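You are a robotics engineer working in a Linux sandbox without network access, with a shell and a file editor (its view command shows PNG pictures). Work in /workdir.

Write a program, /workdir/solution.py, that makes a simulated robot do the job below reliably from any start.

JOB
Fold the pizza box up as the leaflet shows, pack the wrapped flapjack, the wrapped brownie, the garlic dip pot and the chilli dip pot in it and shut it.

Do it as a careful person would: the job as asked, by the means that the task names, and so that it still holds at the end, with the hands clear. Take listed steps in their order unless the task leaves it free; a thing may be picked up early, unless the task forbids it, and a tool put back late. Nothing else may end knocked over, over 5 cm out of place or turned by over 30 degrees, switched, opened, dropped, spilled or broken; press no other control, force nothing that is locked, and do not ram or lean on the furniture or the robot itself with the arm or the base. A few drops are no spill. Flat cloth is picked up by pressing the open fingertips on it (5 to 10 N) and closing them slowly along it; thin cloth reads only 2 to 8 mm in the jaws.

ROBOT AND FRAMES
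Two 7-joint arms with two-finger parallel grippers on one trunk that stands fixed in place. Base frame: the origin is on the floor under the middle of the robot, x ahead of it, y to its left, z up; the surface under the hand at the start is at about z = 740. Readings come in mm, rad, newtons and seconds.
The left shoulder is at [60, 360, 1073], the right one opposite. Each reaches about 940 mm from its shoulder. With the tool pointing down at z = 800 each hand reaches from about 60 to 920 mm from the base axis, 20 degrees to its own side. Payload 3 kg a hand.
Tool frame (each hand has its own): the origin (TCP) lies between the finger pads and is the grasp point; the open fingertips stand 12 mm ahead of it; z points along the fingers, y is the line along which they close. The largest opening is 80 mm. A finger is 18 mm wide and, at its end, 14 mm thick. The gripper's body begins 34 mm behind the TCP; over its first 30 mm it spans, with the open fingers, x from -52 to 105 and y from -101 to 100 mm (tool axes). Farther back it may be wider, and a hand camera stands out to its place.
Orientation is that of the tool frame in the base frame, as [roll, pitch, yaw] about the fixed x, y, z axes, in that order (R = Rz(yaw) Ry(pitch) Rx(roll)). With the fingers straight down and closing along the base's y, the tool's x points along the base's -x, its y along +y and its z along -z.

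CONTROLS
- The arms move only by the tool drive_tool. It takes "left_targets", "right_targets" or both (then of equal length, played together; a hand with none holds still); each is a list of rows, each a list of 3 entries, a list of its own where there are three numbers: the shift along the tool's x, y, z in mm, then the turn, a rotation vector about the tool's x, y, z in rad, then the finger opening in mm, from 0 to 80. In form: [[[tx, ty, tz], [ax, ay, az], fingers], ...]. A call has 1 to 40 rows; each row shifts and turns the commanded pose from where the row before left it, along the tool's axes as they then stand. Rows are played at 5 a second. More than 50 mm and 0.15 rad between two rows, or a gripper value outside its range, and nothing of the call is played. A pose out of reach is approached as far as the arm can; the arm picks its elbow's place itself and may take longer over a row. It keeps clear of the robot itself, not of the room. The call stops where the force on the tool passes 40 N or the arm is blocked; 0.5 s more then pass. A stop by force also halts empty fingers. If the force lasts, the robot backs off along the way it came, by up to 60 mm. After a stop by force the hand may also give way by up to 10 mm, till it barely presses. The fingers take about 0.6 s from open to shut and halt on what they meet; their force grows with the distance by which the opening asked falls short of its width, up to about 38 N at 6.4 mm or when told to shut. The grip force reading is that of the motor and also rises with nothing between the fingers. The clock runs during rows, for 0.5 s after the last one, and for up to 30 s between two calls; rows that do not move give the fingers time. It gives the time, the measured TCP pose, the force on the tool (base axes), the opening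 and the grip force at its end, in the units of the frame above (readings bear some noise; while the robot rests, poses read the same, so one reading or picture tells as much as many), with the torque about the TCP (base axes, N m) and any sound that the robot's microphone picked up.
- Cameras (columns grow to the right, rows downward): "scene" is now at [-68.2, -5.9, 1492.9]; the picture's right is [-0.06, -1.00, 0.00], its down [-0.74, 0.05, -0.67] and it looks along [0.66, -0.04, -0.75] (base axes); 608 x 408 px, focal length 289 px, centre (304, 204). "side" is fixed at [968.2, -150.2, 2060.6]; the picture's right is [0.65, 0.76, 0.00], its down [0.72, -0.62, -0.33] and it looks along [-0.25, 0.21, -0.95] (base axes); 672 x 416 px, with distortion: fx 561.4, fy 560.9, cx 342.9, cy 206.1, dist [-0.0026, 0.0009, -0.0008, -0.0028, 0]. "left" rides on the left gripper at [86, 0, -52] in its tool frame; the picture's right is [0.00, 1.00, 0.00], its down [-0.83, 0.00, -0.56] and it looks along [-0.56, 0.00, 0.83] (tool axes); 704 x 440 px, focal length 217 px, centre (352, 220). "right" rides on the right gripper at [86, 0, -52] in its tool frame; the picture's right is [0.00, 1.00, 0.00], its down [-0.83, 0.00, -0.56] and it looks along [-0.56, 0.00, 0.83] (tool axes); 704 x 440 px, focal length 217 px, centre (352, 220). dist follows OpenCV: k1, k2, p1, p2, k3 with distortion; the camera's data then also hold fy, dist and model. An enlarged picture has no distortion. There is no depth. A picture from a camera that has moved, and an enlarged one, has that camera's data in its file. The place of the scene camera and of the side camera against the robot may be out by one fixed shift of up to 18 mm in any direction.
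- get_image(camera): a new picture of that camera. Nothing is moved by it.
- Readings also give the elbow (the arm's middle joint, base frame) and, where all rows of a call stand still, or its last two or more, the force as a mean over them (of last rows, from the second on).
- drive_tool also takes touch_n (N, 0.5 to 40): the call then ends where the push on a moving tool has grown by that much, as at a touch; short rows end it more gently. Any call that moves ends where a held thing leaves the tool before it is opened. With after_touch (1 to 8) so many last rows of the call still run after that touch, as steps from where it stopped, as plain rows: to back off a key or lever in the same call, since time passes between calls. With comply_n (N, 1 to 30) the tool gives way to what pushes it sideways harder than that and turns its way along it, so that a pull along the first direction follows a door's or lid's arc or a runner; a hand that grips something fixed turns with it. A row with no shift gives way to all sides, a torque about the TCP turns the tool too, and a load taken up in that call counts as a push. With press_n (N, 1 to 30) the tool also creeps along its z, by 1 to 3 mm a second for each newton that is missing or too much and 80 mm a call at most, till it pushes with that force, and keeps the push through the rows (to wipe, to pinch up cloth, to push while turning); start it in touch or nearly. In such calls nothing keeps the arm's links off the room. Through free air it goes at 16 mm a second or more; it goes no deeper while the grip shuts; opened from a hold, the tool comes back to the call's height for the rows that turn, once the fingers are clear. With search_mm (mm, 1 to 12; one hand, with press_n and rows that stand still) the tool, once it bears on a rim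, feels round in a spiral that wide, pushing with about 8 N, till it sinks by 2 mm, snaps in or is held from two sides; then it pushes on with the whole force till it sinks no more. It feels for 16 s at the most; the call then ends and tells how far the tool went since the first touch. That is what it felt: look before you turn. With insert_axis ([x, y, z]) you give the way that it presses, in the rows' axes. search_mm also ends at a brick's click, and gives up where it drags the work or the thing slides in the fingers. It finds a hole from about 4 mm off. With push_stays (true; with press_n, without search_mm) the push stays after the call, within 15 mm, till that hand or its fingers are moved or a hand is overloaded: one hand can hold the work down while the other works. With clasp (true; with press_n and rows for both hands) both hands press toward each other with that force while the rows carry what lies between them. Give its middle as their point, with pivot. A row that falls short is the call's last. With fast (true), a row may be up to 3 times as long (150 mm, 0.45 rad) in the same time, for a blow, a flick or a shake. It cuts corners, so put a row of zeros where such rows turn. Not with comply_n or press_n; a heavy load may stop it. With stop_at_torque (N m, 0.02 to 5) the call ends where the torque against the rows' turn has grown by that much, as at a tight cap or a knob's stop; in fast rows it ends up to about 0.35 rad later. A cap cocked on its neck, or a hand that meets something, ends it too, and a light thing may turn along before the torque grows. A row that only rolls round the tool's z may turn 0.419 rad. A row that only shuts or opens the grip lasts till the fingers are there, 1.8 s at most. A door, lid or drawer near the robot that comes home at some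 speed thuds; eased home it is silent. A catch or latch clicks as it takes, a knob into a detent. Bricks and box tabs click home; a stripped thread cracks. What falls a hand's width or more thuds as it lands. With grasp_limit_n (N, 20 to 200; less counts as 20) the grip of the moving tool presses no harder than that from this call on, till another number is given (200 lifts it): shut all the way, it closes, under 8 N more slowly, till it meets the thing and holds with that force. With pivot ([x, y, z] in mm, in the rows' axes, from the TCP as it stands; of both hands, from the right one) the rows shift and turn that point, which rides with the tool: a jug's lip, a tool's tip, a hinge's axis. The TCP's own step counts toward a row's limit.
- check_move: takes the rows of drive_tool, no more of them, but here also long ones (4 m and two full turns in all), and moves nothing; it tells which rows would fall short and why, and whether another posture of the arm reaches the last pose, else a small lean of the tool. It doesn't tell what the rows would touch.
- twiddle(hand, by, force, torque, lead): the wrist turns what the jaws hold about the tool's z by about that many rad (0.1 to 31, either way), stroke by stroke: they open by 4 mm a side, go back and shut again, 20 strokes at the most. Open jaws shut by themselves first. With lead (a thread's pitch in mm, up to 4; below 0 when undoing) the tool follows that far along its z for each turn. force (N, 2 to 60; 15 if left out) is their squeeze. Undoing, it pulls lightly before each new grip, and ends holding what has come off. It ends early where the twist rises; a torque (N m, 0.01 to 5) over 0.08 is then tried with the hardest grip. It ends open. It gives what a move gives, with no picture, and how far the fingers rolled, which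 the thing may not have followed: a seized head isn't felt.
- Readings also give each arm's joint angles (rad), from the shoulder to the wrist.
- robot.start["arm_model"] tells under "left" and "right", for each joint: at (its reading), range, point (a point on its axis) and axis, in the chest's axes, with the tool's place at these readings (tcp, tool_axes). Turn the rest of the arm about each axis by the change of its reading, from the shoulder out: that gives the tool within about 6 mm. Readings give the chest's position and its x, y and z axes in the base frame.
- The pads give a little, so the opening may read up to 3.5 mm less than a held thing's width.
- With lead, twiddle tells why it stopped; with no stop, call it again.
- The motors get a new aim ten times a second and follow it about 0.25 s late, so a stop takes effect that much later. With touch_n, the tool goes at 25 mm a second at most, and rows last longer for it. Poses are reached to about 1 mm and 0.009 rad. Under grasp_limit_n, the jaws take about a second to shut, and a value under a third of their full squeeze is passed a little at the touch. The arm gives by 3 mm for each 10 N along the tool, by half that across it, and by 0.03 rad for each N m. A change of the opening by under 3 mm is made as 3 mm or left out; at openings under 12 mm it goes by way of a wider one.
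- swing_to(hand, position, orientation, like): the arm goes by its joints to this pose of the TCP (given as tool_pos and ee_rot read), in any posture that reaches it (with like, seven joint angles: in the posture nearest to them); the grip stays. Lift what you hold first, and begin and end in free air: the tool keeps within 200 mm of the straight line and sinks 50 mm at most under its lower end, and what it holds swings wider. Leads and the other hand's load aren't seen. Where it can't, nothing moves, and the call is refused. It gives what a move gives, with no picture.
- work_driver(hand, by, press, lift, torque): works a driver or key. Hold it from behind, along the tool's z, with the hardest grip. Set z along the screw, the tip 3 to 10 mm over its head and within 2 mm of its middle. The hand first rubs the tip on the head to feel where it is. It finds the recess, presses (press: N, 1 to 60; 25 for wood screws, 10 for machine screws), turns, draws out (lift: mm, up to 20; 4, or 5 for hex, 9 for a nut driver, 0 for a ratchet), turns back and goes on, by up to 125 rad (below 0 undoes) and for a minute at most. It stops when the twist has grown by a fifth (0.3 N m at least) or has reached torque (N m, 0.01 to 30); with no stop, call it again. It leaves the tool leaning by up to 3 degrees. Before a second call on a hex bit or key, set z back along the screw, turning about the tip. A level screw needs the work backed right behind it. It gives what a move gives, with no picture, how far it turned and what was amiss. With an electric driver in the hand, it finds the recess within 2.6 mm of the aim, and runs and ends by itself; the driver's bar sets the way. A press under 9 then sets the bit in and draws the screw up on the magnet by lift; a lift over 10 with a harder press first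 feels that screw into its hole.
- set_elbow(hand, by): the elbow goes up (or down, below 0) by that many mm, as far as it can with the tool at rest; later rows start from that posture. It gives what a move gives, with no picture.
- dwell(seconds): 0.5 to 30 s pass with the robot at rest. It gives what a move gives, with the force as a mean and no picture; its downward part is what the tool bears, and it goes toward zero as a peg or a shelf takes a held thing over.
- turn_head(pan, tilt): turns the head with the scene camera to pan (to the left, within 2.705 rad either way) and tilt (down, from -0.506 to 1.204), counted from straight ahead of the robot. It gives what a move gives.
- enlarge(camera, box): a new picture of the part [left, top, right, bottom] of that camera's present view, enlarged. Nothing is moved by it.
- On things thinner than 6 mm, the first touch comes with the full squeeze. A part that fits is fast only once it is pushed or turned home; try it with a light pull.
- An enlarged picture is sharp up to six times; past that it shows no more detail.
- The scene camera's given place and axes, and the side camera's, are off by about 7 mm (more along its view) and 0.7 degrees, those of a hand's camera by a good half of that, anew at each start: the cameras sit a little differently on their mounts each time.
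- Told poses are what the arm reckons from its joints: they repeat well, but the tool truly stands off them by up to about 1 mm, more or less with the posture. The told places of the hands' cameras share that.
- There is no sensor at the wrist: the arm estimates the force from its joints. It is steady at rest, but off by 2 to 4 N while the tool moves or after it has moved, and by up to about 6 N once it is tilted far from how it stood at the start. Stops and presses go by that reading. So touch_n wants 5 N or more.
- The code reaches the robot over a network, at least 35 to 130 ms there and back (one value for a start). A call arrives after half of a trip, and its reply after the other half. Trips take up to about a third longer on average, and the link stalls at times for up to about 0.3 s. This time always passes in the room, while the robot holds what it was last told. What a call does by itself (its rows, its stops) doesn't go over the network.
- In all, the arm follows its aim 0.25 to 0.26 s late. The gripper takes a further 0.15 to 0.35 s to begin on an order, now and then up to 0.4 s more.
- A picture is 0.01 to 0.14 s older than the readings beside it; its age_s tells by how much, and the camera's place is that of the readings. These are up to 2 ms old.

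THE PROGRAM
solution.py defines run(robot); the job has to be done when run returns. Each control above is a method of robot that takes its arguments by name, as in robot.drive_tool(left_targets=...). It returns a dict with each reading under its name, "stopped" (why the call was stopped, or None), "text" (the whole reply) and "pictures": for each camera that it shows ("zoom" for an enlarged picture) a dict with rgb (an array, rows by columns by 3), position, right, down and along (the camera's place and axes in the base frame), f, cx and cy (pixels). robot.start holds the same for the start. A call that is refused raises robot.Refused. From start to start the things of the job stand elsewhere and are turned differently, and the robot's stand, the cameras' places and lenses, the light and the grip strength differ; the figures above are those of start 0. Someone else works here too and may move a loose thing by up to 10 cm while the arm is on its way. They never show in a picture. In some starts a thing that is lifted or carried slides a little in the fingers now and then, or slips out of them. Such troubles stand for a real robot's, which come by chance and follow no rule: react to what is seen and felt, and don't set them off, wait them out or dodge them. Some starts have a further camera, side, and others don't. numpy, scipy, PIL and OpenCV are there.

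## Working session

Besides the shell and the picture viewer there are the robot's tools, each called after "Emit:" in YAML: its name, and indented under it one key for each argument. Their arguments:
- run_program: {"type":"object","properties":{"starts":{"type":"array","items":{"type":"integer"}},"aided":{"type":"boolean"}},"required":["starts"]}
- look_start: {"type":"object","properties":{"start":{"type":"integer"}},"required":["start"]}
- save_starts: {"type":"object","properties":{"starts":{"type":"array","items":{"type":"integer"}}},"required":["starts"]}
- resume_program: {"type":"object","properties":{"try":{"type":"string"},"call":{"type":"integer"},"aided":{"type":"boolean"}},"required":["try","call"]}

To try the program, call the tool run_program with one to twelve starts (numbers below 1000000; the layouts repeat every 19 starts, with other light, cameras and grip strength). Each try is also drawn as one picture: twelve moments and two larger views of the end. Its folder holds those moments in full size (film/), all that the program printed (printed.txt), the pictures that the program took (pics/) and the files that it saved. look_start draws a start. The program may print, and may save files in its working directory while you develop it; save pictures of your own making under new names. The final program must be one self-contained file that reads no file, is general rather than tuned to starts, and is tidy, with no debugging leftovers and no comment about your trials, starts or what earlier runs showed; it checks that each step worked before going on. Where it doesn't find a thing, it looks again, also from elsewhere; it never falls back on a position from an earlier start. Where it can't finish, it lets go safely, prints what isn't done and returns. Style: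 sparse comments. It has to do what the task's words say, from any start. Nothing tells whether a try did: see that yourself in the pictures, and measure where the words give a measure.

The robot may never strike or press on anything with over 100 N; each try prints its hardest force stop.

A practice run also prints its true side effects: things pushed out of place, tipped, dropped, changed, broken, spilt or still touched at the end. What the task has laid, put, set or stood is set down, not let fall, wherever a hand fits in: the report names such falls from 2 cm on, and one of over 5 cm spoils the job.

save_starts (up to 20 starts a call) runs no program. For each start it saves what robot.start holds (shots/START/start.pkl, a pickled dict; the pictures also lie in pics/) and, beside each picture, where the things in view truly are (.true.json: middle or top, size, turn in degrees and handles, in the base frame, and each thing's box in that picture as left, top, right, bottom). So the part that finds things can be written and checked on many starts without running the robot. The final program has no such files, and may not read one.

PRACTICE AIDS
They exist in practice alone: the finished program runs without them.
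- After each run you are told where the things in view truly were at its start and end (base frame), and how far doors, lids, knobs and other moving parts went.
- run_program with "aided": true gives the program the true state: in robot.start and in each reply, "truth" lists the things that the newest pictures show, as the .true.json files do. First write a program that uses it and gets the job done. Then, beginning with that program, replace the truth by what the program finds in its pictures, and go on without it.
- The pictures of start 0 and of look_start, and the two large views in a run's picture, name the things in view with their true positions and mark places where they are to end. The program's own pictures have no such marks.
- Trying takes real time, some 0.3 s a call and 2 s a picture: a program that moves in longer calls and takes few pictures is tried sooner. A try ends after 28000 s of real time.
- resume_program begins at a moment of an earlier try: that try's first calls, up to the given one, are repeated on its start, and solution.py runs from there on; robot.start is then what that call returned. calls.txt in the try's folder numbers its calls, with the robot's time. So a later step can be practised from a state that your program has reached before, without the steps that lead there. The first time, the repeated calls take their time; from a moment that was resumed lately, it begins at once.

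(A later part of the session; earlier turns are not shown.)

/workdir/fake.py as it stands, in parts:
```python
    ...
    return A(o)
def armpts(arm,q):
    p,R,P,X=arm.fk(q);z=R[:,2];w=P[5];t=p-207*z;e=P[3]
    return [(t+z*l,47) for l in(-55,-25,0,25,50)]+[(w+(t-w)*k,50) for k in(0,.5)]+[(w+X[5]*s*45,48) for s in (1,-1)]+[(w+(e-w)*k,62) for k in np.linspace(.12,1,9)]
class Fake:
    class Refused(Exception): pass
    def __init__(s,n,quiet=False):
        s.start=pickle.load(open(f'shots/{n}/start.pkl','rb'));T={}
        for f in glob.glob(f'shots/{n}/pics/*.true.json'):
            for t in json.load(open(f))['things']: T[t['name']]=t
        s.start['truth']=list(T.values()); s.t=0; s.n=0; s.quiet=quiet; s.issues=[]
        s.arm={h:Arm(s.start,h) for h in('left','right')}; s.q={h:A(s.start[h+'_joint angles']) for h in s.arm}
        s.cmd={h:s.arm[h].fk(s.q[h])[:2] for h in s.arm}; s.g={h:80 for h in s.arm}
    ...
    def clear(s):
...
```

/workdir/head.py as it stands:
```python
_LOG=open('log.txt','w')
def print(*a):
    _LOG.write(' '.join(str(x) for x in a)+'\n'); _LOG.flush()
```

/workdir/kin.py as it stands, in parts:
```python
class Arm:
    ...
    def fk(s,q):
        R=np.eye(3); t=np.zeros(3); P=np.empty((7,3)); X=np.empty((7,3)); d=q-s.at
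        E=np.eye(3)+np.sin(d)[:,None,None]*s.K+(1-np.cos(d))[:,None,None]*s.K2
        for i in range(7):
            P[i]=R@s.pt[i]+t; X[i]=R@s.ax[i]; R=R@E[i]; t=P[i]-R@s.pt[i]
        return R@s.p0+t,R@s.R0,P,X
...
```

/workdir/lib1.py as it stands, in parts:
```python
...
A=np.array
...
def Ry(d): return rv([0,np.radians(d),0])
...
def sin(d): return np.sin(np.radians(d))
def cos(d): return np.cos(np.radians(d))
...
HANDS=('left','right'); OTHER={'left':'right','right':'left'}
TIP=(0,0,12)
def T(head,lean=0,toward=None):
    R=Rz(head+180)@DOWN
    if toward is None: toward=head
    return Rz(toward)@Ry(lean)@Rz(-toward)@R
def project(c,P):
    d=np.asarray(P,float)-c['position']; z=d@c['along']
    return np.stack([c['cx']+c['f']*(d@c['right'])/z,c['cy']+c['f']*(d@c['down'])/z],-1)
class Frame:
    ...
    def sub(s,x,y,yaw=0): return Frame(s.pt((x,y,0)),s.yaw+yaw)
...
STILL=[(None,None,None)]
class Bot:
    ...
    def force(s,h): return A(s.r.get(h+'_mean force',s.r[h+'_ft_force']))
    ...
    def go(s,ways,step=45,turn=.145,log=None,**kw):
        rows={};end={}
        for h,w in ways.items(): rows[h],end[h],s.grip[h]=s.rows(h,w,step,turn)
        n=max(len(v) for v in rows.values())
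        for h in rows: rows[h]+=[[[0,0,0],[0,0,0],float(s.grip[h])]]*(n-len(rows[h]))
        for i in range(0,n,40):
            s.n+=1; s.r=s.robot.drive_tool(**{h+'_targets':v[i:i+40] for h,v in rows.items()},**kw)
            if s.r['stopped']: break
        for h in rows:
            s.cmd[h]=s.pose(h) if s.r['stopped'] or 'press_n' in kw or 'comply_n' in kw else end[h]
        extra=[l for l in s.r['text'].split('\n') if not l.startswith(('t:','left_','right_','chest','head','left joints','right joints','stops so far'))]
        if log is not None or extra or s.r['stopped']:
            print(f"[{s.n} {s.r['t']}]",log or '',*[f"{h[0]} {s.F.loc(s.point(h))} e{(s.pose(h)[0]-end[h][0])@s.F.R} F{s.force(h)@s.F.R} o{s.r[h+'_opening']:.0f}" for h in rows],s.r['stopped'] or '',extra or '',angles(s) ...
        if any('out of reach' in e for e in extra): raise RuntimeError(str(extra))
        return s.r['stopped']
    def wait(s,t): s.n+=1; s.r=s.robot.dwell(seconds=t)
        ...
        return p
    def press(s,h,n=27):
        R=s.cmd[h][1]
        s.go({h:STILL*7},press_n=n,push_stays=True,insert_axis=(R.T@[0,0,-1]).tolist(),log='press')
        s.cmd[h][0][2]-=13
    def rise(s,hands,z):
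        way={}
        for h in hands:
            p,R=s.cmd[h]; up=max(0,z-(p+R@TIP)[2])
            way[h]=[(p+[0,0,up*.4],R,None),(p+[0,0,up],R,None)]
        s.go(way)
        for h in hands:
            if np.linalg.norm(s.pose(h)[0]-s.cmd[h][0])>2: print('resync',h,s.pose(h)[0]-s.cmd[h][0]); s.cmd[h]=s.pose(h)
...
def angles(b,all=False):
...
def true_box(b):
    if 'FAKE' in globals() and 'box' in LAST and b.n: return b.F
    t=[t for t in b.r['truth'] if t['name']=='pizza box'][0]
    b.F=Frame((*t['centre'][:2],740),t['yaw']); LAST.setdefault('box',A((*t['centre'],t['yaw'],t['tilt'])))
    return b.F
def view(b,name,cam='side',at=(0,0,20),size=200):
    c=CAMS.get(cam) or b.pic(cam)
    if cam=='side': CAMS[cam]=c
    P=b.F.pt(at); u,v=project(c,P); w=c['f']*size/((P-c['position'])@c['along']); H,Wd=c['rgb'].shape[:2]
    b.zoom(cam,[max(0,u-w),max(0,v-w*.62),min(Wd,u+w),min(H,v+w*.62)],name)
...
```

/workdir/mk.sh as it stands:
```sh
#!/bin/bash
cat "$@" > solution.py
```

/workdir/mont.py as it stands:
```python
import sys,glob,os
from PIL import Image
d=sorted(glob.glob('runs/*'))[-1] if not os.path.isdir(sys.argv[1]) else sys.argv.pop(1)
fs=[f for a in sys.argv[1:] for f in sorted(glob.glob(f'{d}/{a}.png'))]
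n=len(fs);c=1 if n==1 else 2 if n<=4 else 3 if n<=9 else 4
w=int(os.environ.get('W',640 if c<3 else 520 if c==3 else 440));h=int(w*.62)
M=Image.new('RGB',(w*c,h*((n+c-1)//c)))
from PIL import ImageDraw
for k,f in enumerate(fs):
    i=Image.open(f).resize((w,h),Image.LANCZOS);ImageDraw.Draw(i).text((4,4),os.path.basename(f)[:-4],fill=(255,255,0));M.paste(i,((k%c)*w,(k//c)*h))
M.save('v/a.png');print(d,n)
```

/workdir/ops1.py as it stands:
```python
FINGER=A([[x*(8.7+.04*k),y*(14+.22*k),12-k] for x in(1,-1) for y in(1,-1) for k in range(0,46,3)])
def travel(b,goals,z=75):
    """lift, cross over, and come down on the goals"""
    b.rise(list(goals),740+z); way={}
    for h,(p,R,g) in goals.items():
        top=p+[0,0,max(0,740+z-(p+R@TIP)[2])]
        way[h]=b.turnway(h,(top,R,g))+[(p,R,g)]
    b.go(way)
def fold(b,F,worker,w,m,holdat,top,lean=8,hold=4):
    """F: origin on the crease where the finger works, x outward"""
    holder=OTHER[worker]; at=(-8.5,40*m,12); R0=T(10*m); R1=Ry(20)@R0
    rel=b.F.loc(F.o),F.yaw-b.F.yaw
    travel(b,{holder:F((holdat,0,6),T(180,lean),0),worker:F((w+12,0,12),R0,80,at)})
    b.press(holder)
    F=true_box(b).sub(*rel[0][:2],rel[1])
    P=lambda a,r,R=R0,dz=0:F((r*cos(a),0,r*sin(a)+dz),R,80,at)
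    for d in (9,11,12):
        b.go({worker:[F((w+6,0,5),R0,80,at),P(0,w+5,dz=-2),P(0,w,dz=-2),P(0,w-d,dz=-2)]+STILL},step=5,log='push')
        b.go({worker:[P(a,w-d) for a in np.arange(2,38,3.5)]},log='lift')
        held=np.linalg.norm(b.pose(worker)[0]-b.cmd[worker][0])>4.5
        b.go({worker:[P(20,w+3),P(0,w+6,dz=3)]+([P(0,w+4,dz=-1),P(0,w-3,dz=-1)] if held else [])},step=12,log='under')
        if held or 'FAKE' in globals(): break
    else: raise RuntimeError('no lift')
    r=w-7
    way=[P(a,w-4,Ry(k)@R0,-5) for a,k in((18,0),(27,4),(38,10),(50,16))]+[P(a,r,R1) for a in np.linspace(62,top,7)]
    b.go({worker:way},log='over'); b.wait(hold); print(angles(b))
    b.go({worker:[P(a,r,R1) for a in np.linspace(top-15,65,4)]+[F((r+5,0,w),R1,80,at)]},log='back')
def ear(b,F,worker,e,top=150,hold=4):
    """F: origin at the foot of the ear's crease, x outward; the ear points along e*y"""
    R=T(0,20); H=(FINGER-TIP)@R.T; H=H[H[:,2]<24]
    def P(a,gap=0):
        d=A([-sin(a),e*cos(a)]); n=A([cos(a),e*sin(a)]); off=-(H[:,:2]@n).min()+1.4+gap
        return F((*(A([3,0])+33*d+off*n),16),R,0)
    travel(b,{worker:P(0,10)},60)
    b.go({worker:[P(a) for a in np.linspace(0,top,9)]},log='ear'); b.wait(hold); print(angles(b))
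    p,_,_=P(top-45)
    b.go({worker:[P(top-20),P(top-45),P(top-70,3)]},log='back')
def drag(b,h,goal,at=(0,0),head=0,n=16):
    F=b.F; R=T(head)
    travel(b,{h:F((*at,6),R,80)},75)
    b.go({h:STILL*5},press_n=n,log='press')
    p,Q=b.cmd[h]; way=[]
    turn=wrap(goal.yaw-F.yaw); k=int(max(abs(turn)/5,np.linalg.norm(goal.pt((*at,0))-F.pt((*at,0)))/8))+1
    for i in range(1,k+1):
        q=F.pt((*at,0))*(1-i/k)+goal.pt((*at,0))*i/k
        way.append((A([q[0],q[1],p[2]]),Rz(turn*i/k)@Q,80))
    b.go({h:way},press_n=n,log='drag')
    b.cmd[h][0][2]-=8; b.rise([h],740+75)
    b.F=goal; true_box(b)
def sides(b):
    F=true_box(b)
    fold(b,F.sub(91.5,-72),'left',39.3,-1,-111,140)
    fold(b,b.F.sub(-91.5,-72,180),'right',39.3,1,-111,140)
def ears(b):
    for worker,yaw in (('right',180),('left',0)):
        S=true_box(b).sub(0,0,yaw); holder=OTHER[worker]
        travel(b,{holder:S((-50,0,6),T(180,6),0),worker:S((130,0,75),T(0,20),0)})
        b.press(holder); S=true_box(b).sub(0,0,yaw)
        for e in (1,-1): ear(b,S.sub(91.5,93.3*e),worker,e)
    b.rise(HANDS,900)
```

View /workdir/runs/027_start7/film.png

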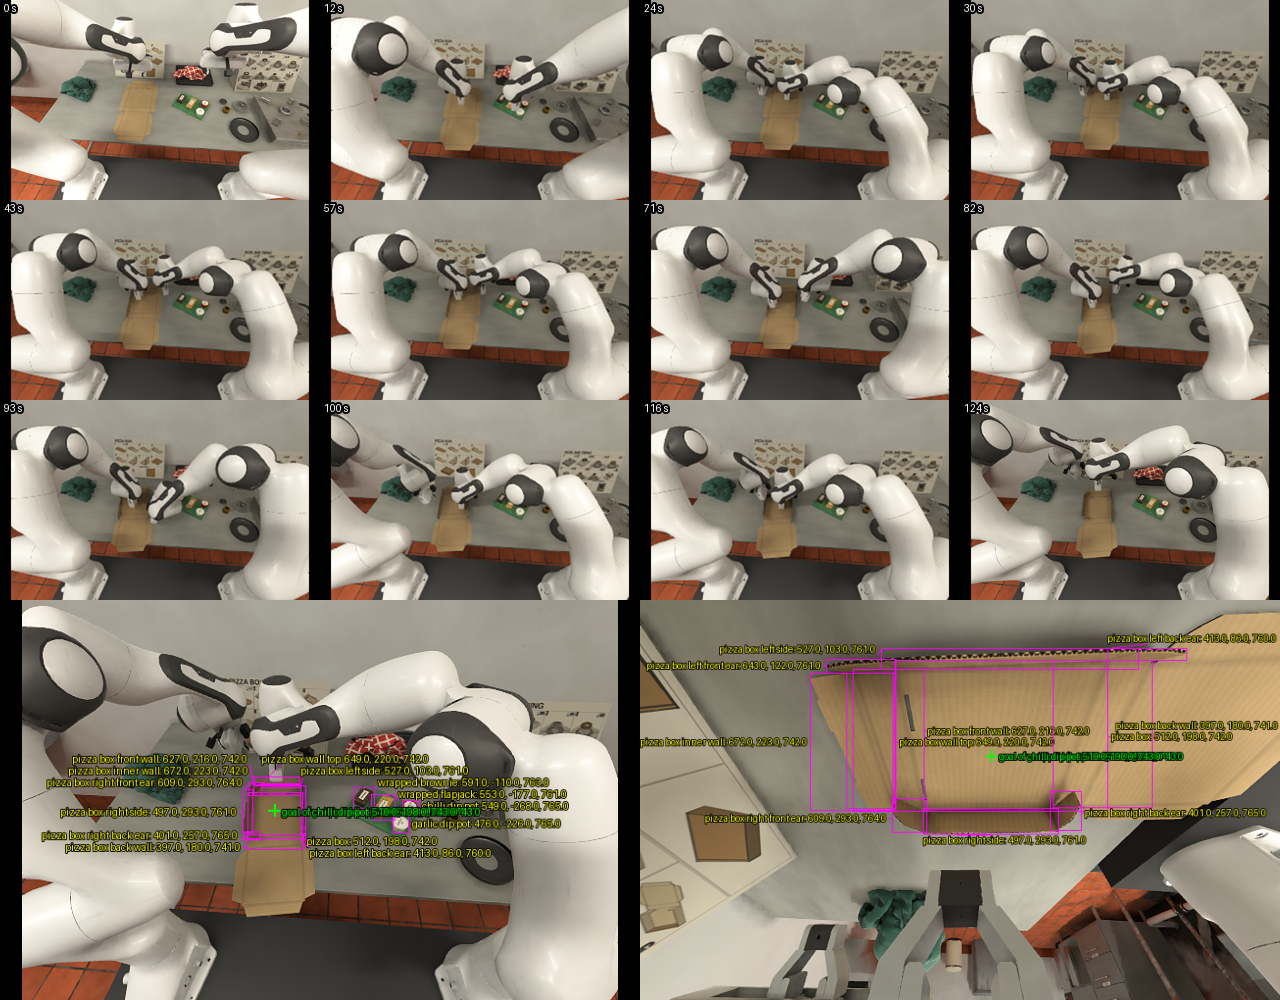

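```bash
cd /workdir && python3 - <<'EOF'
s=open('fake.py').read()
a=s.index('def armpts'); e=s.index('class Fake')
s=s[:a]+'''def armpts(arm,q):
    p,R,P,X=arm.fk(q);z=R[:,2];w=P[5];t=p-207*z;f=X[4];y=-X[5];e=P[3]
    o=[(t+z*l,46) for l in(-45,-20,5,30,55)]+[(w+(t-w)*.5,50)]+[(w+y*l,50) for l in(-5,25,55,82)]
    o+=[(w+y*85-f*l,36) for l in(40,75,110,145)]+[(w+y*50-f*180,45)]+[(w-f*l,58) for l in(215,250,290,330)]
    return o+[(e+X[3]*l,62) for l in(-60,0,60)]
'''+s[e:]
open('fake.py','w').write(s)
EOF
cat > ov.py <<'EOF'
import sys; __name__='x'
exec(open('fake.py').read())
ims=[]
for n,cam in((7,'scene'),(7,'side')):
    f=Fake(n); c=f.start['pictures'][cam]; im=cv2.resize(c['rgb'],None,fx=1.5,fy=1.5)
    for h in f.arm:
        for p,r in armpts(f.arm[h],f.q[h]):
            d=(p-c['position'])@c['along']
            if d>50: cv2.circle(im,tuple((project(c,p)*1.5).astype(int).tolist()),int(1.5*r*c['f']/d),(255,0,0),1)
    ims.append(im[:600,:900])
Image.fromarray(np.hstack(ims)).save('v/a.png')
EOF
python3 ov.py
```

```text
(no output)
```

View /workdir/v/a.png

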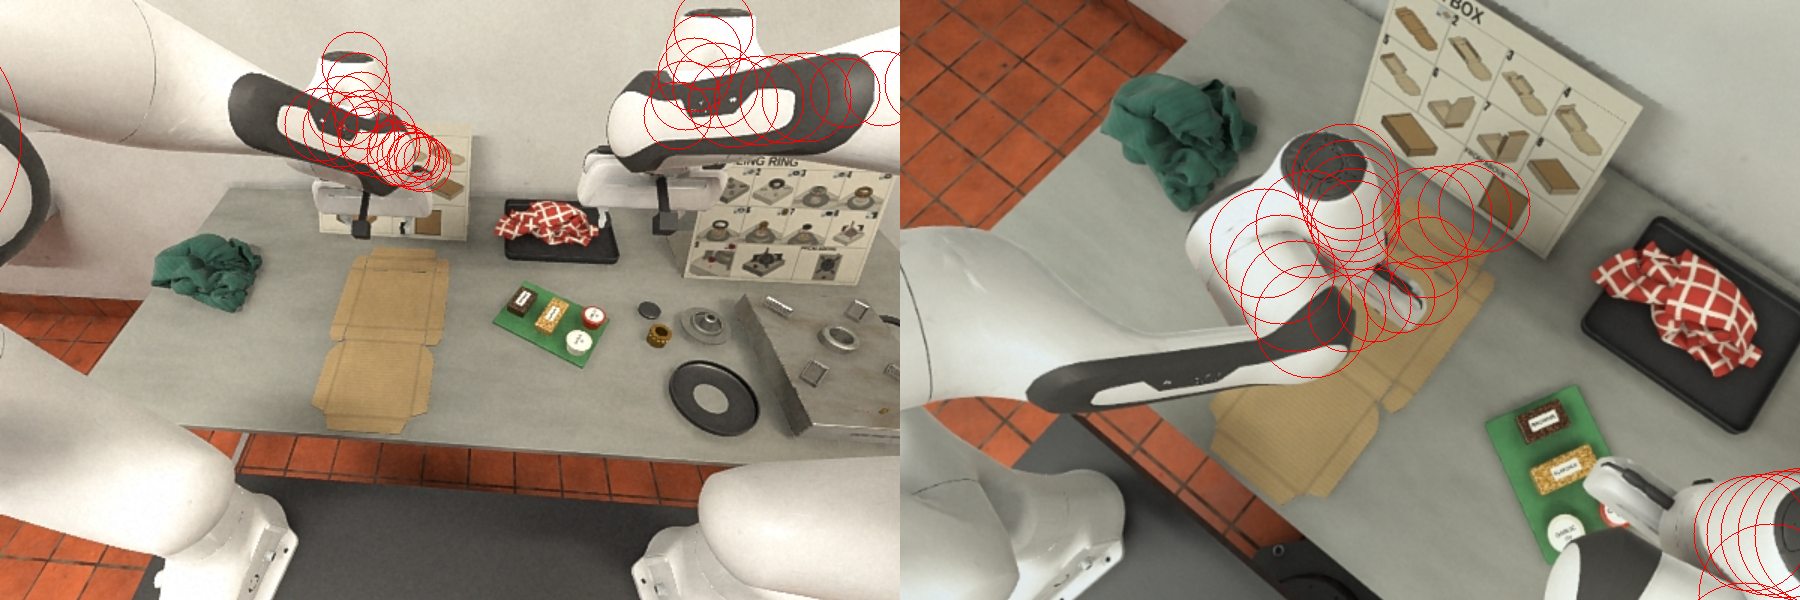

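```bash
cd /workdir && sed -i 's/f=X\[4\];y=-X\[5\];e=P\[3\]/e=P[3];f=X[4]*np.sign(X[4]@(w-e));y=-X[5]/' fake.py && python3 ov.py && python3 - <<'EOF'
import pickle,numpy as np
np.set_printoptions(precision=2,suppress=True)
s=pickle.load(open('shots/7/start.pkl','rb'))
for h in('left','right'):
    m=s['arm_model'][h]
    for i in range(7): print(h,i,m['at'][i],m['range'][i],m['point'][i],m['axis'][i])
EOF
cat > e3.py <<'EOF'
def run(robot):
    b=Bot(robot); true_box(b)
    b.go({'right':[(A([450,-150,900.]),T(270),0)]})
    drag(b,'left',Frame((546,225,740),97))
    sides(b); print('== sides done',b.n)
    ears(b); print('== ears done',b.n)
EOF
./mk.sh head.py lib1.py ops1.py e3.py; python3 fake.py 7
```

```text
left 0 0.25587 [-2.86234, 2.86234] [60.0, 360.0, 0.0] [0.0, 0.0, -1.0]
left 1 -0.07138 [-1.72788, 1.72788] [60.0, 360.0, 0.0] [0.2531, 0.9674, 0.0]
left 2 0.10158 [-2.86234, 2.86234] [38.2, 365.7, 315.2] [0.069, -0.018, -0.9975]
left 3 2.29266 [0.10472, 3.03687] [115.3, 336.9, 321.0] [0.3496, 0.9369, 0.0072]
left 4 0.00925 [-2.86234, 2.86234] [448.7, 213.8, 154.0] [-0.7469, 0.274, 0.6059]
left 5 0.91926 [-0.57596, 3.12414] [448.7, 213.8, 154.0] [0.3444, 0.9388, -0.0001]
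left 6 0.35203 [-3.64774, 2.07694] [531.4, 183.4, 47.1] [-0.0005, 0.0003, 1.0]
right 0 0.10123 [-2.86234, 2.86234] [60.0, -360.0, 0.0] [0.0, 0.0, 1.0]
right 1 -0.31154 [-1.72788, 1.72788] [60.0, -360.0, 0.0] [-0.101, 0.9949, 0.0]
right 2 0.13456 [-2.86234, 2.86234] [-36.4, -369.8, 300.8] [-0.3049, -0.031, 0.9519]
right 3 2.37417 [0.10472, 3.03687] [39.9, -350.9, 325.8] [-0.2271, 0.973, -0.0411]
right 4 0.04677 [-2.86234, 2.86234] [408.2, -269.6, 216.3] [0.8616, 0.1811, -0.4742]
right 5 1.07984 [-0.57596, 3.12414] [408.2, -269.6, 216.3] [-0.2057, 0.9786, 0.0001]
right 6 0.20996 [-3.64774, 2.07694] [494.0, -251.5, 109.0] [-0.003, -0.0006, -1.0]
!! call 13 fold:142<sides:168<run:181 l: err 0 j4 0.97 hh,ha,aa,table [18. 33.  4. 38.]
7 time 105 calls 45
```

View /workdir/v/a.png

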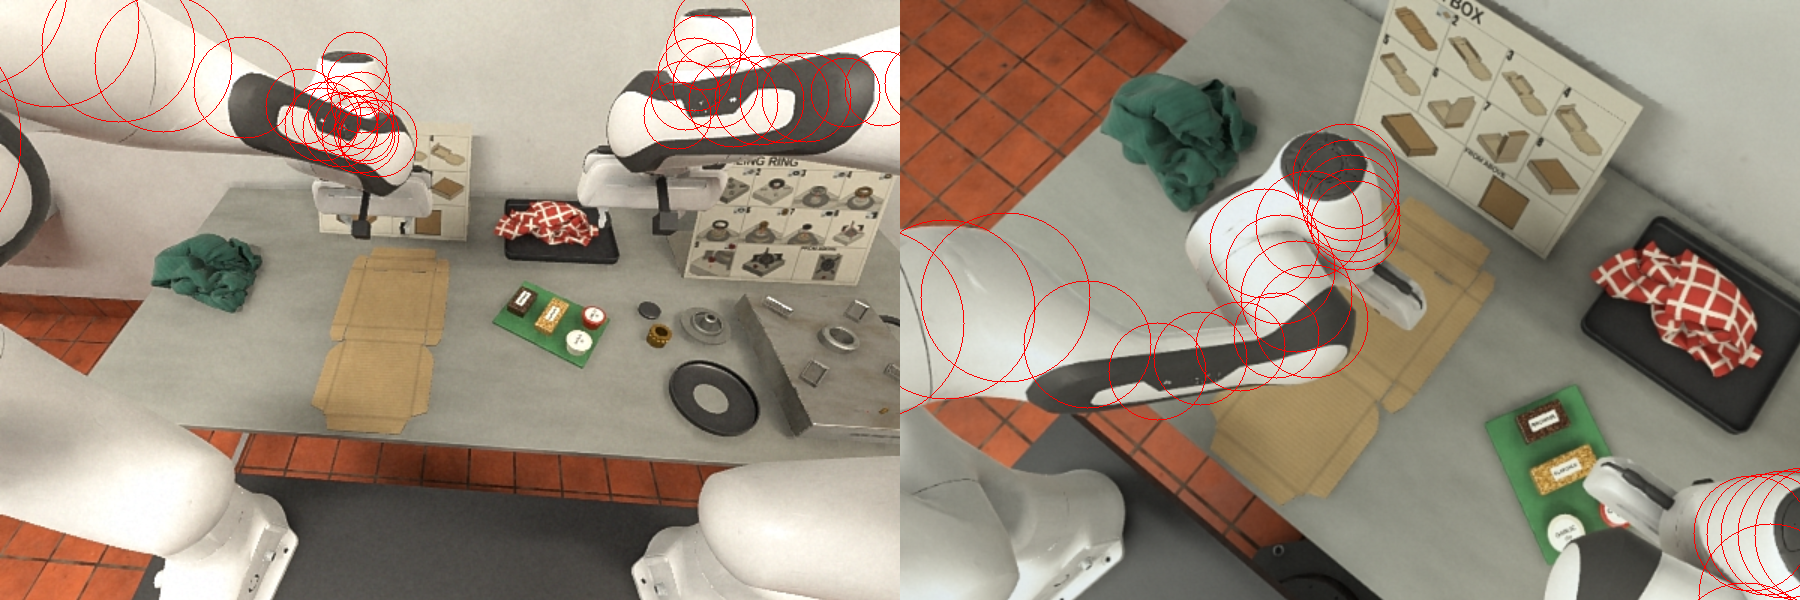

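```bash
cd /workdir && sed -i "s/;y=-X\[5\]$/;y=-X[5] if arm.h=='left' else X[5]/" fake.py && grep -n "y=-X" fake.py && cat > head.py <<'EOF'
_LOG=open('log.txt','w'); _JL=open('joints.txt','w')
def print(*a):
    _LOG.write(' '.join(str(x) for x in a)+'\n'); _LOG.flush()
def jlog(n,r):
    if 'left_joint angles' in r: _JL.write(' '.join(map(str,[n,*r['left_joint angles'],*r['right_joint angles'],r['left_opening'],r['right_opening']]))+'\n'); _JL.flush()
EOF
sed -i "s/^            if s.r\['stopped'\]: break/            jlog(s.n,s.r)\n            if s.r['stopped']: break/" lib1.py
cat > jc.py <<'EOF'
import sys; __name__='x'
exec(open('fake.py').read())
d=sorted(glob.glob('runs/*'))[-1] if len(sys.argv)<3 else sys.argv[2]
f=Fake(int(d.split('start')[1])%19); lim=float(sys.argv[1]) if len(sys.argv)>1 else 40
np.set_printoptions(precision=2)
for r in np.atleast_2d(np.loadtxt(d+'/joints.txt')):
    f.q={'left':r[1:8],'right':r[8:15]}; f.g={'left':r[15],'right':r[16]}; f.cmd={h:f.arm[h].fk(f.q[h])[:2] for h in f.q}
    c=f.clear(); m={h:np.minimum(f.q[h]-f.arm[h].lo,f.arm[h].hi-f.q[h]) for h in f.q}
    if c[:3].min()<lim or min(v.min() for v in m.values())<.15: print(int(r[0]),c.round(0),r[1:8],r[8:15])
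EOF
python3 - <<'EOF'
s=open('/workdir/lib1.py').read()
a=s.index('    def press'); e=s.index('    def rise')
s=s[:a]+'''    def press(s,h,n=26):
        p,R=s.cmd[h]; z=s.F.o[2]+3-(p+R@TIP)[2]
        s.go({h:[(p+[0,0,z-11],R,None)]+STILL*2},step=5,log='press')
        for _ in range(3):
            lack=n-s.force(h)[2]
            if abs(lack)<3.5 or 'FAKE' in globals(): break
            s.go({h:[(s.cmd[h][0]-[0,0,np.clip(lack/2.3,-4,4)],R,None)]+STILL*2},log='press')
'''+s[e:]
open('/workdir/lib1.py','w').write(s)
s=open('/workdir/ops1.py').read()
s=s.replace("R=T(0,20); H=","R=T(0,24); H=").replace("S((-50,0,6),T(180,6),0),worker:S((130,0,75),T(0,20),0)","S((-20,0,6),T(180,12),0),worker:S((130,0,75),T(0,24),0)")
open('/workdir/ops1.py','w').write(s)
EOF
./mk.sh head.py lib1.py ops1.py e3.py; python3 fake.py 7
```

```text
25:    p,R,P,X=arm.fk(q);z=R[:,2];w=P[5];t=p-207*z;e=P[3];f=X[4]*np.sign(X[4]@(w-e));y=-X[5] if arm.h=='left' else X[5]
!! call 10 fold:140<sides:174<run:187 l: err 0 j4 0.98 hh,ha,aa,table [49. 34.  4. 33.]
!! call 11 fold:141<sides:174<run:187 l: err 0 j4 0.98 hh,ha,aa,table [46. 36.  3. 33.]
!! call 16 travel:130<fold:135<sides:175 l: err 0 j4 0.86 r: err 0 j2 0.60 hh,ha,aa,table [ 70.  65. -18.  47.]
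!! call 17 press:82<fold:136<sides:175 l: err 0 j4 0.91 hh,ha,aa,table [ 70.  78. -19.  33.]
!! call 18 fold:140<sides:175<run:187 r: err 0 j2 0.51 hh,ha,aa,table [ 50.  70. -37.  33.]
!! call 19 fold:141<sides:175<run:187 r: err 0 j2 0.52 hh,ha,aa,table [ 46.  60. -40.  33.]
!! call 20 fold:143<sides:175<run:187 r: err 0 j2 0.56 hh,ha,aa,table [ 53.  65. -33.  33.]
!! call 21 fold:148<sides:175<run:187 r: err 0 j2 0.54 hh,ha,aa,table [ 20.  57. -34.  33.]
!! call 22 fold:149<sides:175<run:187 r: err 0 j2 0.58 hh,ha,aa,table [ 27.  60. -27.  33.]
!! call 28 ear:157<ears:181<run:188 r: err 0 j2 0.52 hh,ha,aa,table [ 34.  58. -40.  25.]
!! call 29 ear:159<ears:181<run:188 r: err 0 j2 0.51 hh,ha,aa,table [ 32.  64. -31.  25.]
!! call 30 rise:92<travel:126<ear:156 r: err 0 j2 0.55 hh,ha,aa,table [52. 58.  3. 25.]
!! call 31 travel:130<ear:156<ears:181 r: err 0 j2 0.77 hh,ha,aa,table [63. 36. -4. 25.]
!! call 39 ear:157<ears:181<run:188 l: err 0 j4 0.34 hh,ha,aa,table [ 34.  63. -11.  26.]
!! call 40 ear:159<ears:181<run:188 l: err 0 j4 0.38 hh,ha,aa,table [ 32.  61. -11.  26.]
!! call 41 rise:92<travel:126<ear:156 l: err 0 j4 0.30 hh,ha,aa,table [52. 50.  5. 26.]
7 time 103 calls 45
```

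```bash
cd /workdir && python3 - <<'EOF'
s=open('/workdir/ops1.py').read()
a=s.index('def fold('); e=s.index('def drag(')
s=s[:a]+'''def hold(b,h,goal,others={}):
    travel(b,{h:goal,**others}); b.press(h); return true_box(b)
def prise(b,F,worker,w,m,passes):
    at=(-8.5,40*m,12); R0=T(10*m)
    P=lambda a,r,dz=0:F((r*cos(a),0,r*sin(a)+dz),R0,80,at)
    for d,top in passes:
        b.go({worker:[P(0,w+6,4),P(0,w+5,-2),P(0,w,-2),P(0,w-d,-2)]+STILL},step=5,log='push')
        b.go({worker:[P(a,w-d) for a in np.arange(2,top+1,3.5 if top<30 else 5)]},log='lift')
        b.go({worker:[P(top*.6,w+4),P(top*.25,w+8)]},step=15,log='off')
def fold(b,crease,worker,w,m,holdat,top,hold_s=4):
    """crease: x, y, heading in the box frame"""
    holder=OTHER[worker]; at=(-8.5,40*m,12); R0=T(10*m); R1=Ry(20)@R0
    F=b.F.sub(*crease)
    F=hold(b,holder,F((holdat,0,8),T(180,20),0),{worker:F((w+12,0,12),R0,80,at)}).sub(*crease)
    prise(b,F,worker,w,m,((9,24),(8,45)))
    P=lambda a,r,R=R0,dz=0:F((r*cos(a),0,r*sin(a)+dz),R,80,at)
    r=w-7
    way=[P(0,w+6,dz=3),P(0,w-3,dz=1)]+[P(a,w-4,Ry(k)@R0,-6) for a,k in((20,0),(29,4),(40,10),(52,16))]+[P(a,r,R1) for a in np.linspace(62,top,7)]
    b.go({worker:way},log='over'); b.wait(hold_s); print(angles(b))
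    b.go({worker:[P(a,r,R1) for a in np.linspace(top-15,65,4)]+[F((r+5,0,w),R1,80,at)]},log='back')
def ear(b,F,worker,e,top=160,hold=4):
    """F: origin at the foot of the ear's crease, x outward; the ear points along e*y"""
    R=T(90*e,20); H=(FINGER-TIP)@R.T; H=H[H[:,2]<24]
    def P(a,gap=0):
        d=A([-sin(a),e*cos(a)]); n=A([cos(a),e*sin(a)]); off=-(H[:,:2]@n).min()+1.4+gap
        return F((*(A([6,0])+33*d+off*n),16),R,0)
    travel(b,{worker:P(0,10)},60)
    b.go({worker:[P(a) for a in np.linspace(0,top,9)]},log='ear'); b.wait(hold); print(angles(b))
    b.go({worker:[P(top-20),P(top-45),P(top-70,3)]},log='back')
'''+s[e:]
a=s.index('def sides(')
s=s[:a]+'''def sides(b):
    true_box(b)
    fold(b,(91.5,-72,0),'left',39.3,-1,-111,140)
    fold(b,(-91.5,-72,180),'right',39.3,1,-111,140)
    b.rise(HANDS,880)
def ears(b):
    for worker,e in (('left',1),('right',-1)):
        F=true_box(b)
        F=hold(b,OTHER[worker],F((0,-50*e,8),T(-90*e,12),0),{worker:F((0,140*e,75),T(90*e,20),0)})
        ear(b,F.sub(91.5,93.3*e),worker,e); ear(b,F.sub(-91.5,93.3*e,180),worker,-e)
def front(b):
    F=true_box(b).sub(15,-96.5,-90); w=83.5; h='right'
    travel(b,{h:F((w+12,0,12),T(10),80,(-8.5,40,12))})
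    prise(b,F,h,w,1,((5,55),))
    F=true_box(b).sub(0,-96.5,90); R=T(90); g=45
    s=np.sign((R@[0,1,0])[0]); P=lambda v,z,g=g:F((v,0,z),R,g,(0,s*g/2,12))
    travel(b,{h:P(-105,12)},80)
    way=[P(-72*cos(a)-14,72*sin(a)) for a in (10,25,40,55,70,85)]+[P(v,z) for v,z in((-2,70),(10,62),(20,48))]
    b.go({h:way},log='up'); view(b,'v1')
    for v,z in((26,36),(26,27),(23,19)): b.go({h:[P(v,z)]},step=5,log='down')
    view(b,'v2')
    for v,z,g in((19,16,30),(14,14,19),(9,13,10),(7,13,7)): b.go({h:[P(v,z,g)]+STILL*3},step=5,log='pinch'); print(b.r['right_finger_force'])
    b.go({h:[F((3.4,0,13),R,40)]+STILL*3},log='open')
    b.rise([h],860); view(b,'v3')
'''
open('/workdir/ops1.py','w').write(s)
EOF
cat > e3.py <<'EOF'
def run(robot):
    b=Bot(robot); true_box(b)
    b.go({'right':[(A([450,-150,900.]),T(270),0)]})
    drag(b,'left',Frame((540,150,740),97))
    sides(b); print('== sides done',b.n)
    b.go({'right':[(A([450,-150,900.]),T(270),0)]})
    drag(b,'left',Frame((520,170,740),15),head=90)
    print('== turned',b.n)
    ears(b); print('== ears done',b.n); view(b,'v0')
    front(b); print(angles(b,True))
EOF
./mk.sh head.py lib1.py ops1.py e3.py; python3 fake.py 7
```

```text
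!! call 11 prise:138<fold:145<sides:174 l: err 0 j4 0.98 hh,ha,aa,table [60. 78.  5. 11.]
!! call 14 prise:138<fold:145<sides:174 l: err 0 j4 0.97 hh,ha,aa,table [57. 79.  3. 11.]
!! call 19 travel:130<hold:132<fold:144 l: err 0 j4 0.87 r: err 0 j2 0.78 hh,ha,aa,table [82. 94. -1. 27.]
!! call 20 press:82<hold:132<fold:144 l: err 0 j4 0.94 hh,ha,aa,table [83. 82. -5. 11.]
!! call 21 prise:137<fold:145<sides:175 r: err 0 j2 0.72 hh,ha,aa,table [ 62.  73. -16.  11.]
!! call 22 prise:138<fold:145<sides:175 r: err 0 j2 0.73 hh,ha,aa,table [ 60.  65. -18.  11.]
!! call 23 prise:139<fold:145<sides:175 r: err 0 j2 0.76 hh,ha,aa,table [74. 76. -7. 11.]
!! call 24 prise:137<fold:145<sides:175 r: err 0 j2 0.72 hh,ha,aa,table [ 63.  74. -13.  11.]
!! call 25 prise:138<fold:145<sides:175 r: err 0 j2 0.73 hh,ha,aa,table [ 57.  58. -21.  11.]
!! call 26 prise:139<fold:145<sides:175 r: err 0 j2 0.77 hh,ha,aa,table [ 64.  64. -15.  11.]
!! call 27 fold:149<sides:175<run:200 r: err 0 j2 0.74 hh,ha,aa,table [ 35.  67. -25.  11.]
!! call 28 fold:150<sides:175<run:200 r: err 0 j2 0.76 hh,ha,aa,table [ 43.  70. -19.  11.]
!! call 45 ear:158<ears:181<run:204 l: err 0 j4 0.30 hh,ha,aa,table [64. 79. -8. 26.]
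!! call 46 ear:159<ears:181<run:204 l: err 0 j4 0.42 hh,ha,aa,table [70. 84.  3. 26.]
!! call 52 ear:158<ears:181<run:204 r: err 0 j2 0.72 hh,ha,aa,table [ 64.  71. -31.  25.]
!! call 53 ear:159<ears:181<run:204 r: err 0 j2 0.83 hh,ha,aa,table [ 70.  77. -25.  25.]
!! call 54 rise:92<travel:126<ear:157 r: err 0 j2 0.89 hh,ha,aa,table [98. 73.  4. 25.]
!! call 56 ear:158<ears:181<run:204 r: err 0 j4 0.78 hh,ha,aa,table [64. 35. -3. 25.]
!! call 57 ear:159<ears:181<run:204 r: err 0 j4 0.97 hh,ha,aa,table [70. 45. -4. 25.]
!! call 61 prise:138<front:185<run:205 r: err 0 j2 0.88 hh,ha,aa,table [119.  81.   4.  25.]
!! call 65 front:190<run:205 r: err 0 j2 1.03 hh,ha,aa,table [ 17.   0. -11.  25.]
!! call 66 front:191<run:205 r: err 0 j2 1.00 hh,ha,aa,table [  9.   9. -18.  25.]
!! call 67 front:191<run:205 r: err 0 j2 0.98 hh,ha,aa,table [  7.  10. -21.  25.]
!! call 68 front:191<run:205 r: err 0 j2 0.97 hh,ha,aa,table [  8.  15. -21.  25.]
!! call 69 front:193<run:205 r: err 0 j2 0.96 hh,ha,aa,table [  4.  18. -22.  25.]
!! call 70 front:193<run:205 r: err 0 j2 0.95 hh,ha,aa,table [  4.  19. -22.  25.]
!! call 71 front:193<run:205 r: err 0 j2 0.95 hh,ha,aa,table [  5.  20. -22.  25.]
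!! call 72 front:193<run:205 r: err 0 j2 0.95 hh,ha,aa,table [  5.  20. -22.  25.]
!! call 73 front:194<run:205 r: err 0 j2 0.95 hh,ha,aa,table [  5.  20. -22.  25.]
!! call 74 rise:92<front:195<run:205 r: err 0 j2 1.04 hh,ha,aa,table [ 17. -24. -11.  25.]
7 time 154 calls 74
```

```bash
cd /workdir && python3 - <<'EOF'
s=open('/workdir/ops1.py').read()
s=s.replace("""    F=true_box(b).sub(0,-96.5,90); R=T(90); g=45
    s=np.sign((R@[0,1,0])[0]); P=lambda v,z,g=g:F((v,0,z),R,g,(0,s*g/2,12))
    travel(b,{h:P(-105,12)},80)
""","""    F=true_box(b).sub(0,-96.5,90); R=T(90); g=45
    s=np.sign((R@[0,1,0])[0]); P=lambda v,z,g=g:F((v,0,z),R,g,(0,s*g/2,12))
    F=hold(b,'left',b.F((0,80,8),T(90,15),0),{h:P(-105,12)}).sub(0,-96.5,90)
""")
open('/workdir/ops1.py','w').write(s)
EOF
./mk.sh head.py lib1.py ops1.py e3.py; python3 fake.py 7 | tail -12
```

```text
!! call 27 fold:149<sides:175<run:200 r: err 0 j2 0.74 hh,ha,aa,table [ 35.  67. -25.  11.]
!! call 28 fold:150<sides:175<run:200 r: err 0 j2 0.76 hh,ha,aa,table [ 43.  70. -19.  11.]
!! call 45 ear:158<ears:181<run:204 l: err 0 j4 0.30 hh,ha,aa,table [64. 79. -8. 26.]
!! call 46 ear:159<ears:181<run:204 l: err 0 j4 0.42 hh,ha,aa,table [70. 84.  3. 26.]
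!! call 52 ear:158<ears:181<run:204 r: err 0 j2 0.72 hh,ha,aa,table [ 64.  71. -31.  25.]
!! call 53 ear:159<ears:181<run:204 r: err 0 j2 0.83 hh,ha,aa,table [ 70.  77. -25.  25.]
!! call 54 rise:92<travel:126<ear:157 r: err 0 j2 0.89 hh,ha,aa,table [98. 73.  4. 25.]
!! call 56 ear:158<ears:181<run:204 r: err 0 j4 0.78 hh,ha,aa,table [64. 35. -3. 25.]
!! call 57 ear:159<ears:181<run:204 r: err 0 j4 0.97 hh,ha,aa,table [70. 45. -4. 25.]
!! call 61 prise:138<front:185<run:205 r: err 0 j2 0.88 hh,ha,aa,table [119.  81.   4.  25.]
!! call 75 rise:92<front:195<run:205 r: err 0 j2 1.04 hh,ha,aa,table [ 47. -33.  23.  20.]
7 time 156 calls 75
```

Emit:
run_program:
  starts: [7]
  aided: true

```text
start 7: the program crashed; ended at 113 s after 55 calls; force stops 1, the hardest at 40 N; side effects: none; picture: runs/028_start7/film.png
truly, at the start (base frame, mm): pizza box middle [605.0, 203.0, 741.0], turned 90.0 degrees; wrapped flapjack middle [553.0, -177.0, 761.0], turned -30.0 degrees; pizza box inside top [603.0, 203.0, 743.0], turned 90.0 degrees; wrapped brownie middle [591.0, -110.0, 763.0], turned -30.0 degrees; garlic dip pot middle [476.0, -226.0, 765.0], turned -30.0 degrees; chilli dip pot middle [549.0, -268.0, 765.0], turned -30.0 degrees; pizza box back wall middle [488.0, 202.0, 741.0], turned to 0.0 degrees (shut 90.0, open 0.0); pizza box left back ear middle [489.0, 91.0, 741.0], turned to 0.0 degrees (shut 90.0, open 0.0); pizza box left side middle [605.0, 92.0, 741.0], turned to 0.0 degrees (shut 90.0, open 0.0); pizza box right back ear middle [489.0, 313.0, 741.0], turned to 0.0 degrees (shut 90.0, open 0.0); pizza box right side middle [604.0, 314.0, 741.0], turned to 0.0 degrees (shut 90.0, open 0.0); pizza box lid middle [377.0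, 202.0, 741.0], turned to 0.0 degrees (shut 90.0, open 0.0); pizza box left lid wing middle [375.0, 100.0, 741.0], turned to 0.0 degrees (shut 90.0, open 0.0); pizza box front wall middle [721.0, 203.0, 741.0], turned to -0.0 degrees (shut 90.0, open 0.0); pizza box right lid wing middle [374.0, 304.0, 741.0], turned to 0.0 degrees (shut 90.0, open 0.0); pizza box left front ear middle [722.0, 92.0, 741.0], turned to 0.0 degrees (shut 90.0, open 0.0)
truly, at the end (base frame, mm): pizza box middle [553.0, 199.0, 742.0], turned 79.0 degrees; wrapped flapjack middle [553.0, -177.0, 761.0], turned -30.0 degrees; pizza box inside top [551.0, 199.0, 743.0], turned 79.0 degrees; wrapped brownie middle [591.0, -110.0, 763.0], turned -30.0 degrees; garlic dip pot middle [476.0, -226.0, 765.0], turned -30.0 degrees; chilli dip pot middle [549.0, -268.0, 765.0], turned -30.0 degrees; pizza box back wall middle [439.0, 221.0, 742.0], turned to 0.0 degrees (shut 90.0, open 0.0); pizza box front wall middle [667.0, 176.0, 742.0], turned to 0.0 degrees (shut 90.0, open 0.0); pizza box wall top middle [690.0, 172.0, 742.0], turned to -0.0 degrees (shut 90.0, open 0.0); pizza box left back ear middle [418.0, 112.0, 742.0], turned to 0.1 degrees (shut 90.0, open 0.0); pizza box inner wall middle [712.0, 167.0, 742.0], turned to -0.0 degrees (shut 90.0, open 0.0); pizza box left side middle [532.0, 90.0, 742.0], turned to 0.0 degrees (shut 90.0, open 0.0); pizza box left front ear middle [647.0, 67.0, 742.0], turned to 0.1 degrees (shut 90.0, open 0.0); pizza box right front ear middle [690.0, 285.0, 742.0], turned to 0.0 degrees (shut 90.0, open 0.0); pizza box right side middle [575.0, 308.0, 742.0], turned to 0.6 degrees (shut 90.0, open 0.0); pizza box right back ear middle [461.0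, 330.0, 742.0], turned to 0.0 degrees (shut 90.0, open 0.0)
truly, parts that move: pizza box back wall turns from 90 (shut) to 0 (open) degrees: 0 at the start, 0 to 0 on the way, 0 at the end; pizza box left back ear turns from 90 (shut) to 0 (open) degrees: 0 at the start, 0 to 0.1 on the way, 0.1 at the end; pizza box left side turns from 90 (shut) to 0 (open) degrees: 0 at the start, 0 to 12.3 on the way, 0 at the end; pizza box right back ear turns from 90 (shut) to 0 (open) degrees: 0 at the start, 0 to 0 on the way, 0 at the end; pizza box right side turns from 90 (shut) to 0 (open) degrees: 0 at the start, 0 to 12.9 on the way, 0.6 at the end; pizza box lid turns from 90 (shut) to 0 (open) degrees: 0 at the start, 0 to 0 on the way, -0 at the end; pizza box left lid wing turns from 90 (shut) to 0 (open) degrees: 0 at the start, 0 to 0 on the way, 0 at the end; pizza box front wall turns from 90 (shut) to 0 (open) degrees: -0 at the start, -0 to 0.1 on the way, 0 at the end
Traceback (most recent call last):
  File "solution.py", line 204, in run
    ears(b); print('== ears done',b.n); view(b,'v0')
    ~~~~^^^
  File "solution.py", line 180, in ears
    F=hold(b,OTHER[worker],F((0,-50*e,8),T(-90*e,12),0),{worker:F((0,140*e,75),T(90*e,20),0)})
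  File "solution.py", line 132, in hold
    travel(b,{h:goal,**others}); b.press(h); return true_box(b)
    ~~~~~~^^^^^^^^^^^^^^^^^^^^^
  File "solution.py", line 130, in travel
    b.go(way)
    ~~~~^^^^^
  File "solution.py", line 69, in go
    if any('out of reach' in e for e in extra): raise RuntimeError(str(extra))
                                                ^^^^^^^^^^^^^^^^^^^^^^^^^^^^^^
RuntimeError: ['right hand out of reach, approached as far as the arm can: row 1 (row 1: the arm is stretched; short by 18.0 mm and 0.035 rad)']
```

```bash
cd /workdir; ./L 200; python3 jc.py 20; python3 mont.py 'v*' 2>/dev/null
```

```text
[4 8.4] press l [-0.3 -0.7  3.2] e[-0.3 -0.7 -2.8] F[ 1.   2.8 13.6] o80   
[5 9.3] drag l [-0.3 -1.   3.5] e[ 52.7 -66.    0.3] F[-0.6 -0.5  0.2] o80 stopped in row 2 (left hand): the force on the tool passed its limit at 40 N (the readings are from after the stop); the comm
resync left [-0.5 -0.2  8.5]
[9 16.4] press r [-19.8 -76.1   5.3] e[-0.3 -4.  13.3] F[-4.8  5.1 20.2] o0   (607.0, 204.0, 741.0, 90.0, 0)
[10 17.5] press r [-19.7 -76.2   5.2] e[-0.2 -4.1 15.7] F[-6.2  7.3 23.9] o0   
[11 19.6] push l [ 131.1 -113.9    0.7] e[ 7.8 -1.   2.7] F[13.2 -3.   3.6] o80   
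[12 21.6] lift l [ 128.2 -113.3    9.4] e[ 7.3 -0.3 -2.4] F[12.9 -2.3 -5.9] o80   (608.0, 201.0, 741.0, 91.0, 0) Rs=12.9
[13 22.5] off l [ 138.9 -112.5    4.9] e[-1.1  0.4 -0. ] F[-0.2 -1.6 -1.2] o80   Rs=0.0
[14 24.5] push l [ 129.9 -113.4    0.5] e[ 5.6 -0.5  2.5] F[ 9.7 -3.3  4. ] o80   
[15 27.0] lift l [ 116.5 -112.5   21.1] e[0.3 0.4 0.2] F[-0.8 -0.6 -1.3] o80   
[16 28.1] off l [ 139.  -112.8    8.9] e[-0.3  0.1 -0.3] F[-1.2 -1.4  0. ] o80   
[17 31.3] over l [  67.7 -112.7   20.3] e[-0.4  0.2  0. ] F[-1.   0.2 -2. ] o80   

[19 38.1] back l [ 129.8 -113.1   38.2] e[-0.3 -0.2 -0.6] F[-2.2 -1.1  0.2] o80   
resync right [ 1.7 -1.4  0. ]
[22 43.5] press l [ 19.  -73.    5.9] e[-0.5 -1.  13.9] F[-1.4 10.1 31.9] o0   
[23 44.6] press l [ 19.  -73.1   6. ] e[-0.5 -1.1 11.5] F[-1.4  8.8 27.9] o0   
[24 47.0] push r [-129.3 -114.4   -0.5] e[-6.  -1.5  1.5] F[-13.9  -2.    4. ] o80   (609.0, 203.0, 741.0, 91.0, 0)
[25 48.9] lift r [-126.5 -114.3    9. ] e[-5.6 -1.3 -2.8] F[-12.   -0.8  -3.3] o80   (609.0, 205.0, 741.0, 91.0, 0) Ls=12.3
[26 50.6] off r [-139.3 -113.3    5.2] e[ 0.7 -0.4  0.3] F[-0.1  0.8  2. ] o80   Ls=0.0
[27 52.5] push r [-127.3 -114.    -0.7] e[-3.1 -1.1  1.3] F[-9.5  0.1  4.9] o80   
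[28 54.9] lift r [-116.5 -113.2   21.7] e[-0.3 -0.3  0.8] F[-2.3 -0.4  0.9] o80   
[29 56.0] off r [-138.8 -113.9   10.1] e[ 0.5 -1.   0.9] F[ 0.2 -0.6  1.9] o80   
[30 59.2] over r [ -67.7 -113.4   20.4] e[ 0.4 -0.5  0.1] F[-0.9 -2.1  0.7] o80   

[32 65.4] back r [-129.9 -113.5   38.9] e[ 0.2 -0.6  0.1] F[-0.7 -0.6  0.5] o80   
== sides done 33
[37 75.6] press l [-0.1 -1.2  3.2] e[-0.1 -1.2 -2.8] F[ 1.3  3.  13.4] o80   
[38 79.3] drag l [-30.4  84.2   3.5] e[-0.9 -4.3  0.3] F[-0.4 -7.4 18.2] o79   (551.0, 196.0, 741.0, 79.0, 0)
resync left [-5.   1.3 -1.3]
== turned 39
[42 87.2] press r [  1.8 -52.2   3.8] e[ 1.7 -2.1 11.9] F[-7.3  4.  21.9] o0   (553.0, 198.0, 741.0, 79.0, 0)
[43 88.3] press r [  2.4 -52.6   3.7] e[ 2.3 -2.5 13.6] F[-6.3  3.3 23.9] o0   
[46 94.1] ear l [67.8 69.  16.4] e[-0.1  0.   0.4] F[-0.5  0.3 -0.1] o0   

[48 99.8] back l [ 64.  105.1  15.9] e[-0.5 -0.8 -0.1] F[-0.4 -2.3 -1.5] o0   
[51 105.0] ear l [-68.1  68.1  16.4] e[-0.3 -0.8  0.4] F[-0.7 -0.6 -1.5] o0   

[53 110.6] back l [-65.6 105.3  16.7] e[-1.1 -0.5  0.7] F[-1.  -1.9 -1.6] o0   
[55 112.7]  l [-33.1  77.3  75.2] e[-33.1  28.1  67. ] F[-0.6 -0.3 -2.2] o0 r [ -2.1 -60.7  74.8] e[-2.  80.7  0.2] F[-0.7  0.1  0.5] o0  ['right hand out of reach, approached as far as the arm can: r
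28 [59. 98. 19. 24.] [-0.25  0.81  0.42  1.87  0.1   0.48 -1.61] [ 0.55  1.37  0.13  0.62 -0.14  1.16 -1.14]
41 [130.  75.  85.  42.] [ 0.74  0.16 -0.29  2.96  0.15 -0.31  0.12] [ 0.58  1.37  0.43  0.69 -0.27  1.25 -2.14]
42 [133.  73.  84.  39.] [ 0.74  0.16 -0.29  2.96  0.15 -0.31  0.12] [ 0.6   1.41  0.42  0.62 -0.27  1.27 -2.15]
43 [134.  73.  84.  38.] [ 0.74  0.16 -0.29  2.96  0.15 -0.31  0.12] [ 0.6   1.41  0.42  0.62 -0.27  1.27 -2.15]
44 [133.  72.  84.  38.] [ 0.74  0.17 -0.28  2.96  0.15 -0.32  0.12] [ 0.6   1.41  0.42  0.62 -0.27  1.27 -2.15]
45 [132. 121. 142.  34.] [ 0.16  0.46 -0.26  2.82 -0.42 -0.51  0.16] [ 0.6   1.42  0.42  0.6  -0.27  1.28 -2.16]
48 [93. 90. 88. 34.] [ 0.36  0.46 -0.21  2.8  -0.21 -0.47  0.2 ] [ 0.61  1.43  0.42  0.59 -0.27  1.28 -2.16]
51 [63. 38. 17. 35.] [ 0.78  0.49 -0.22  2.63  0.11 -0.3   0.29] [ 0.61  1.43  0.42  0.58 -0.27  1.28 -2.16]
```

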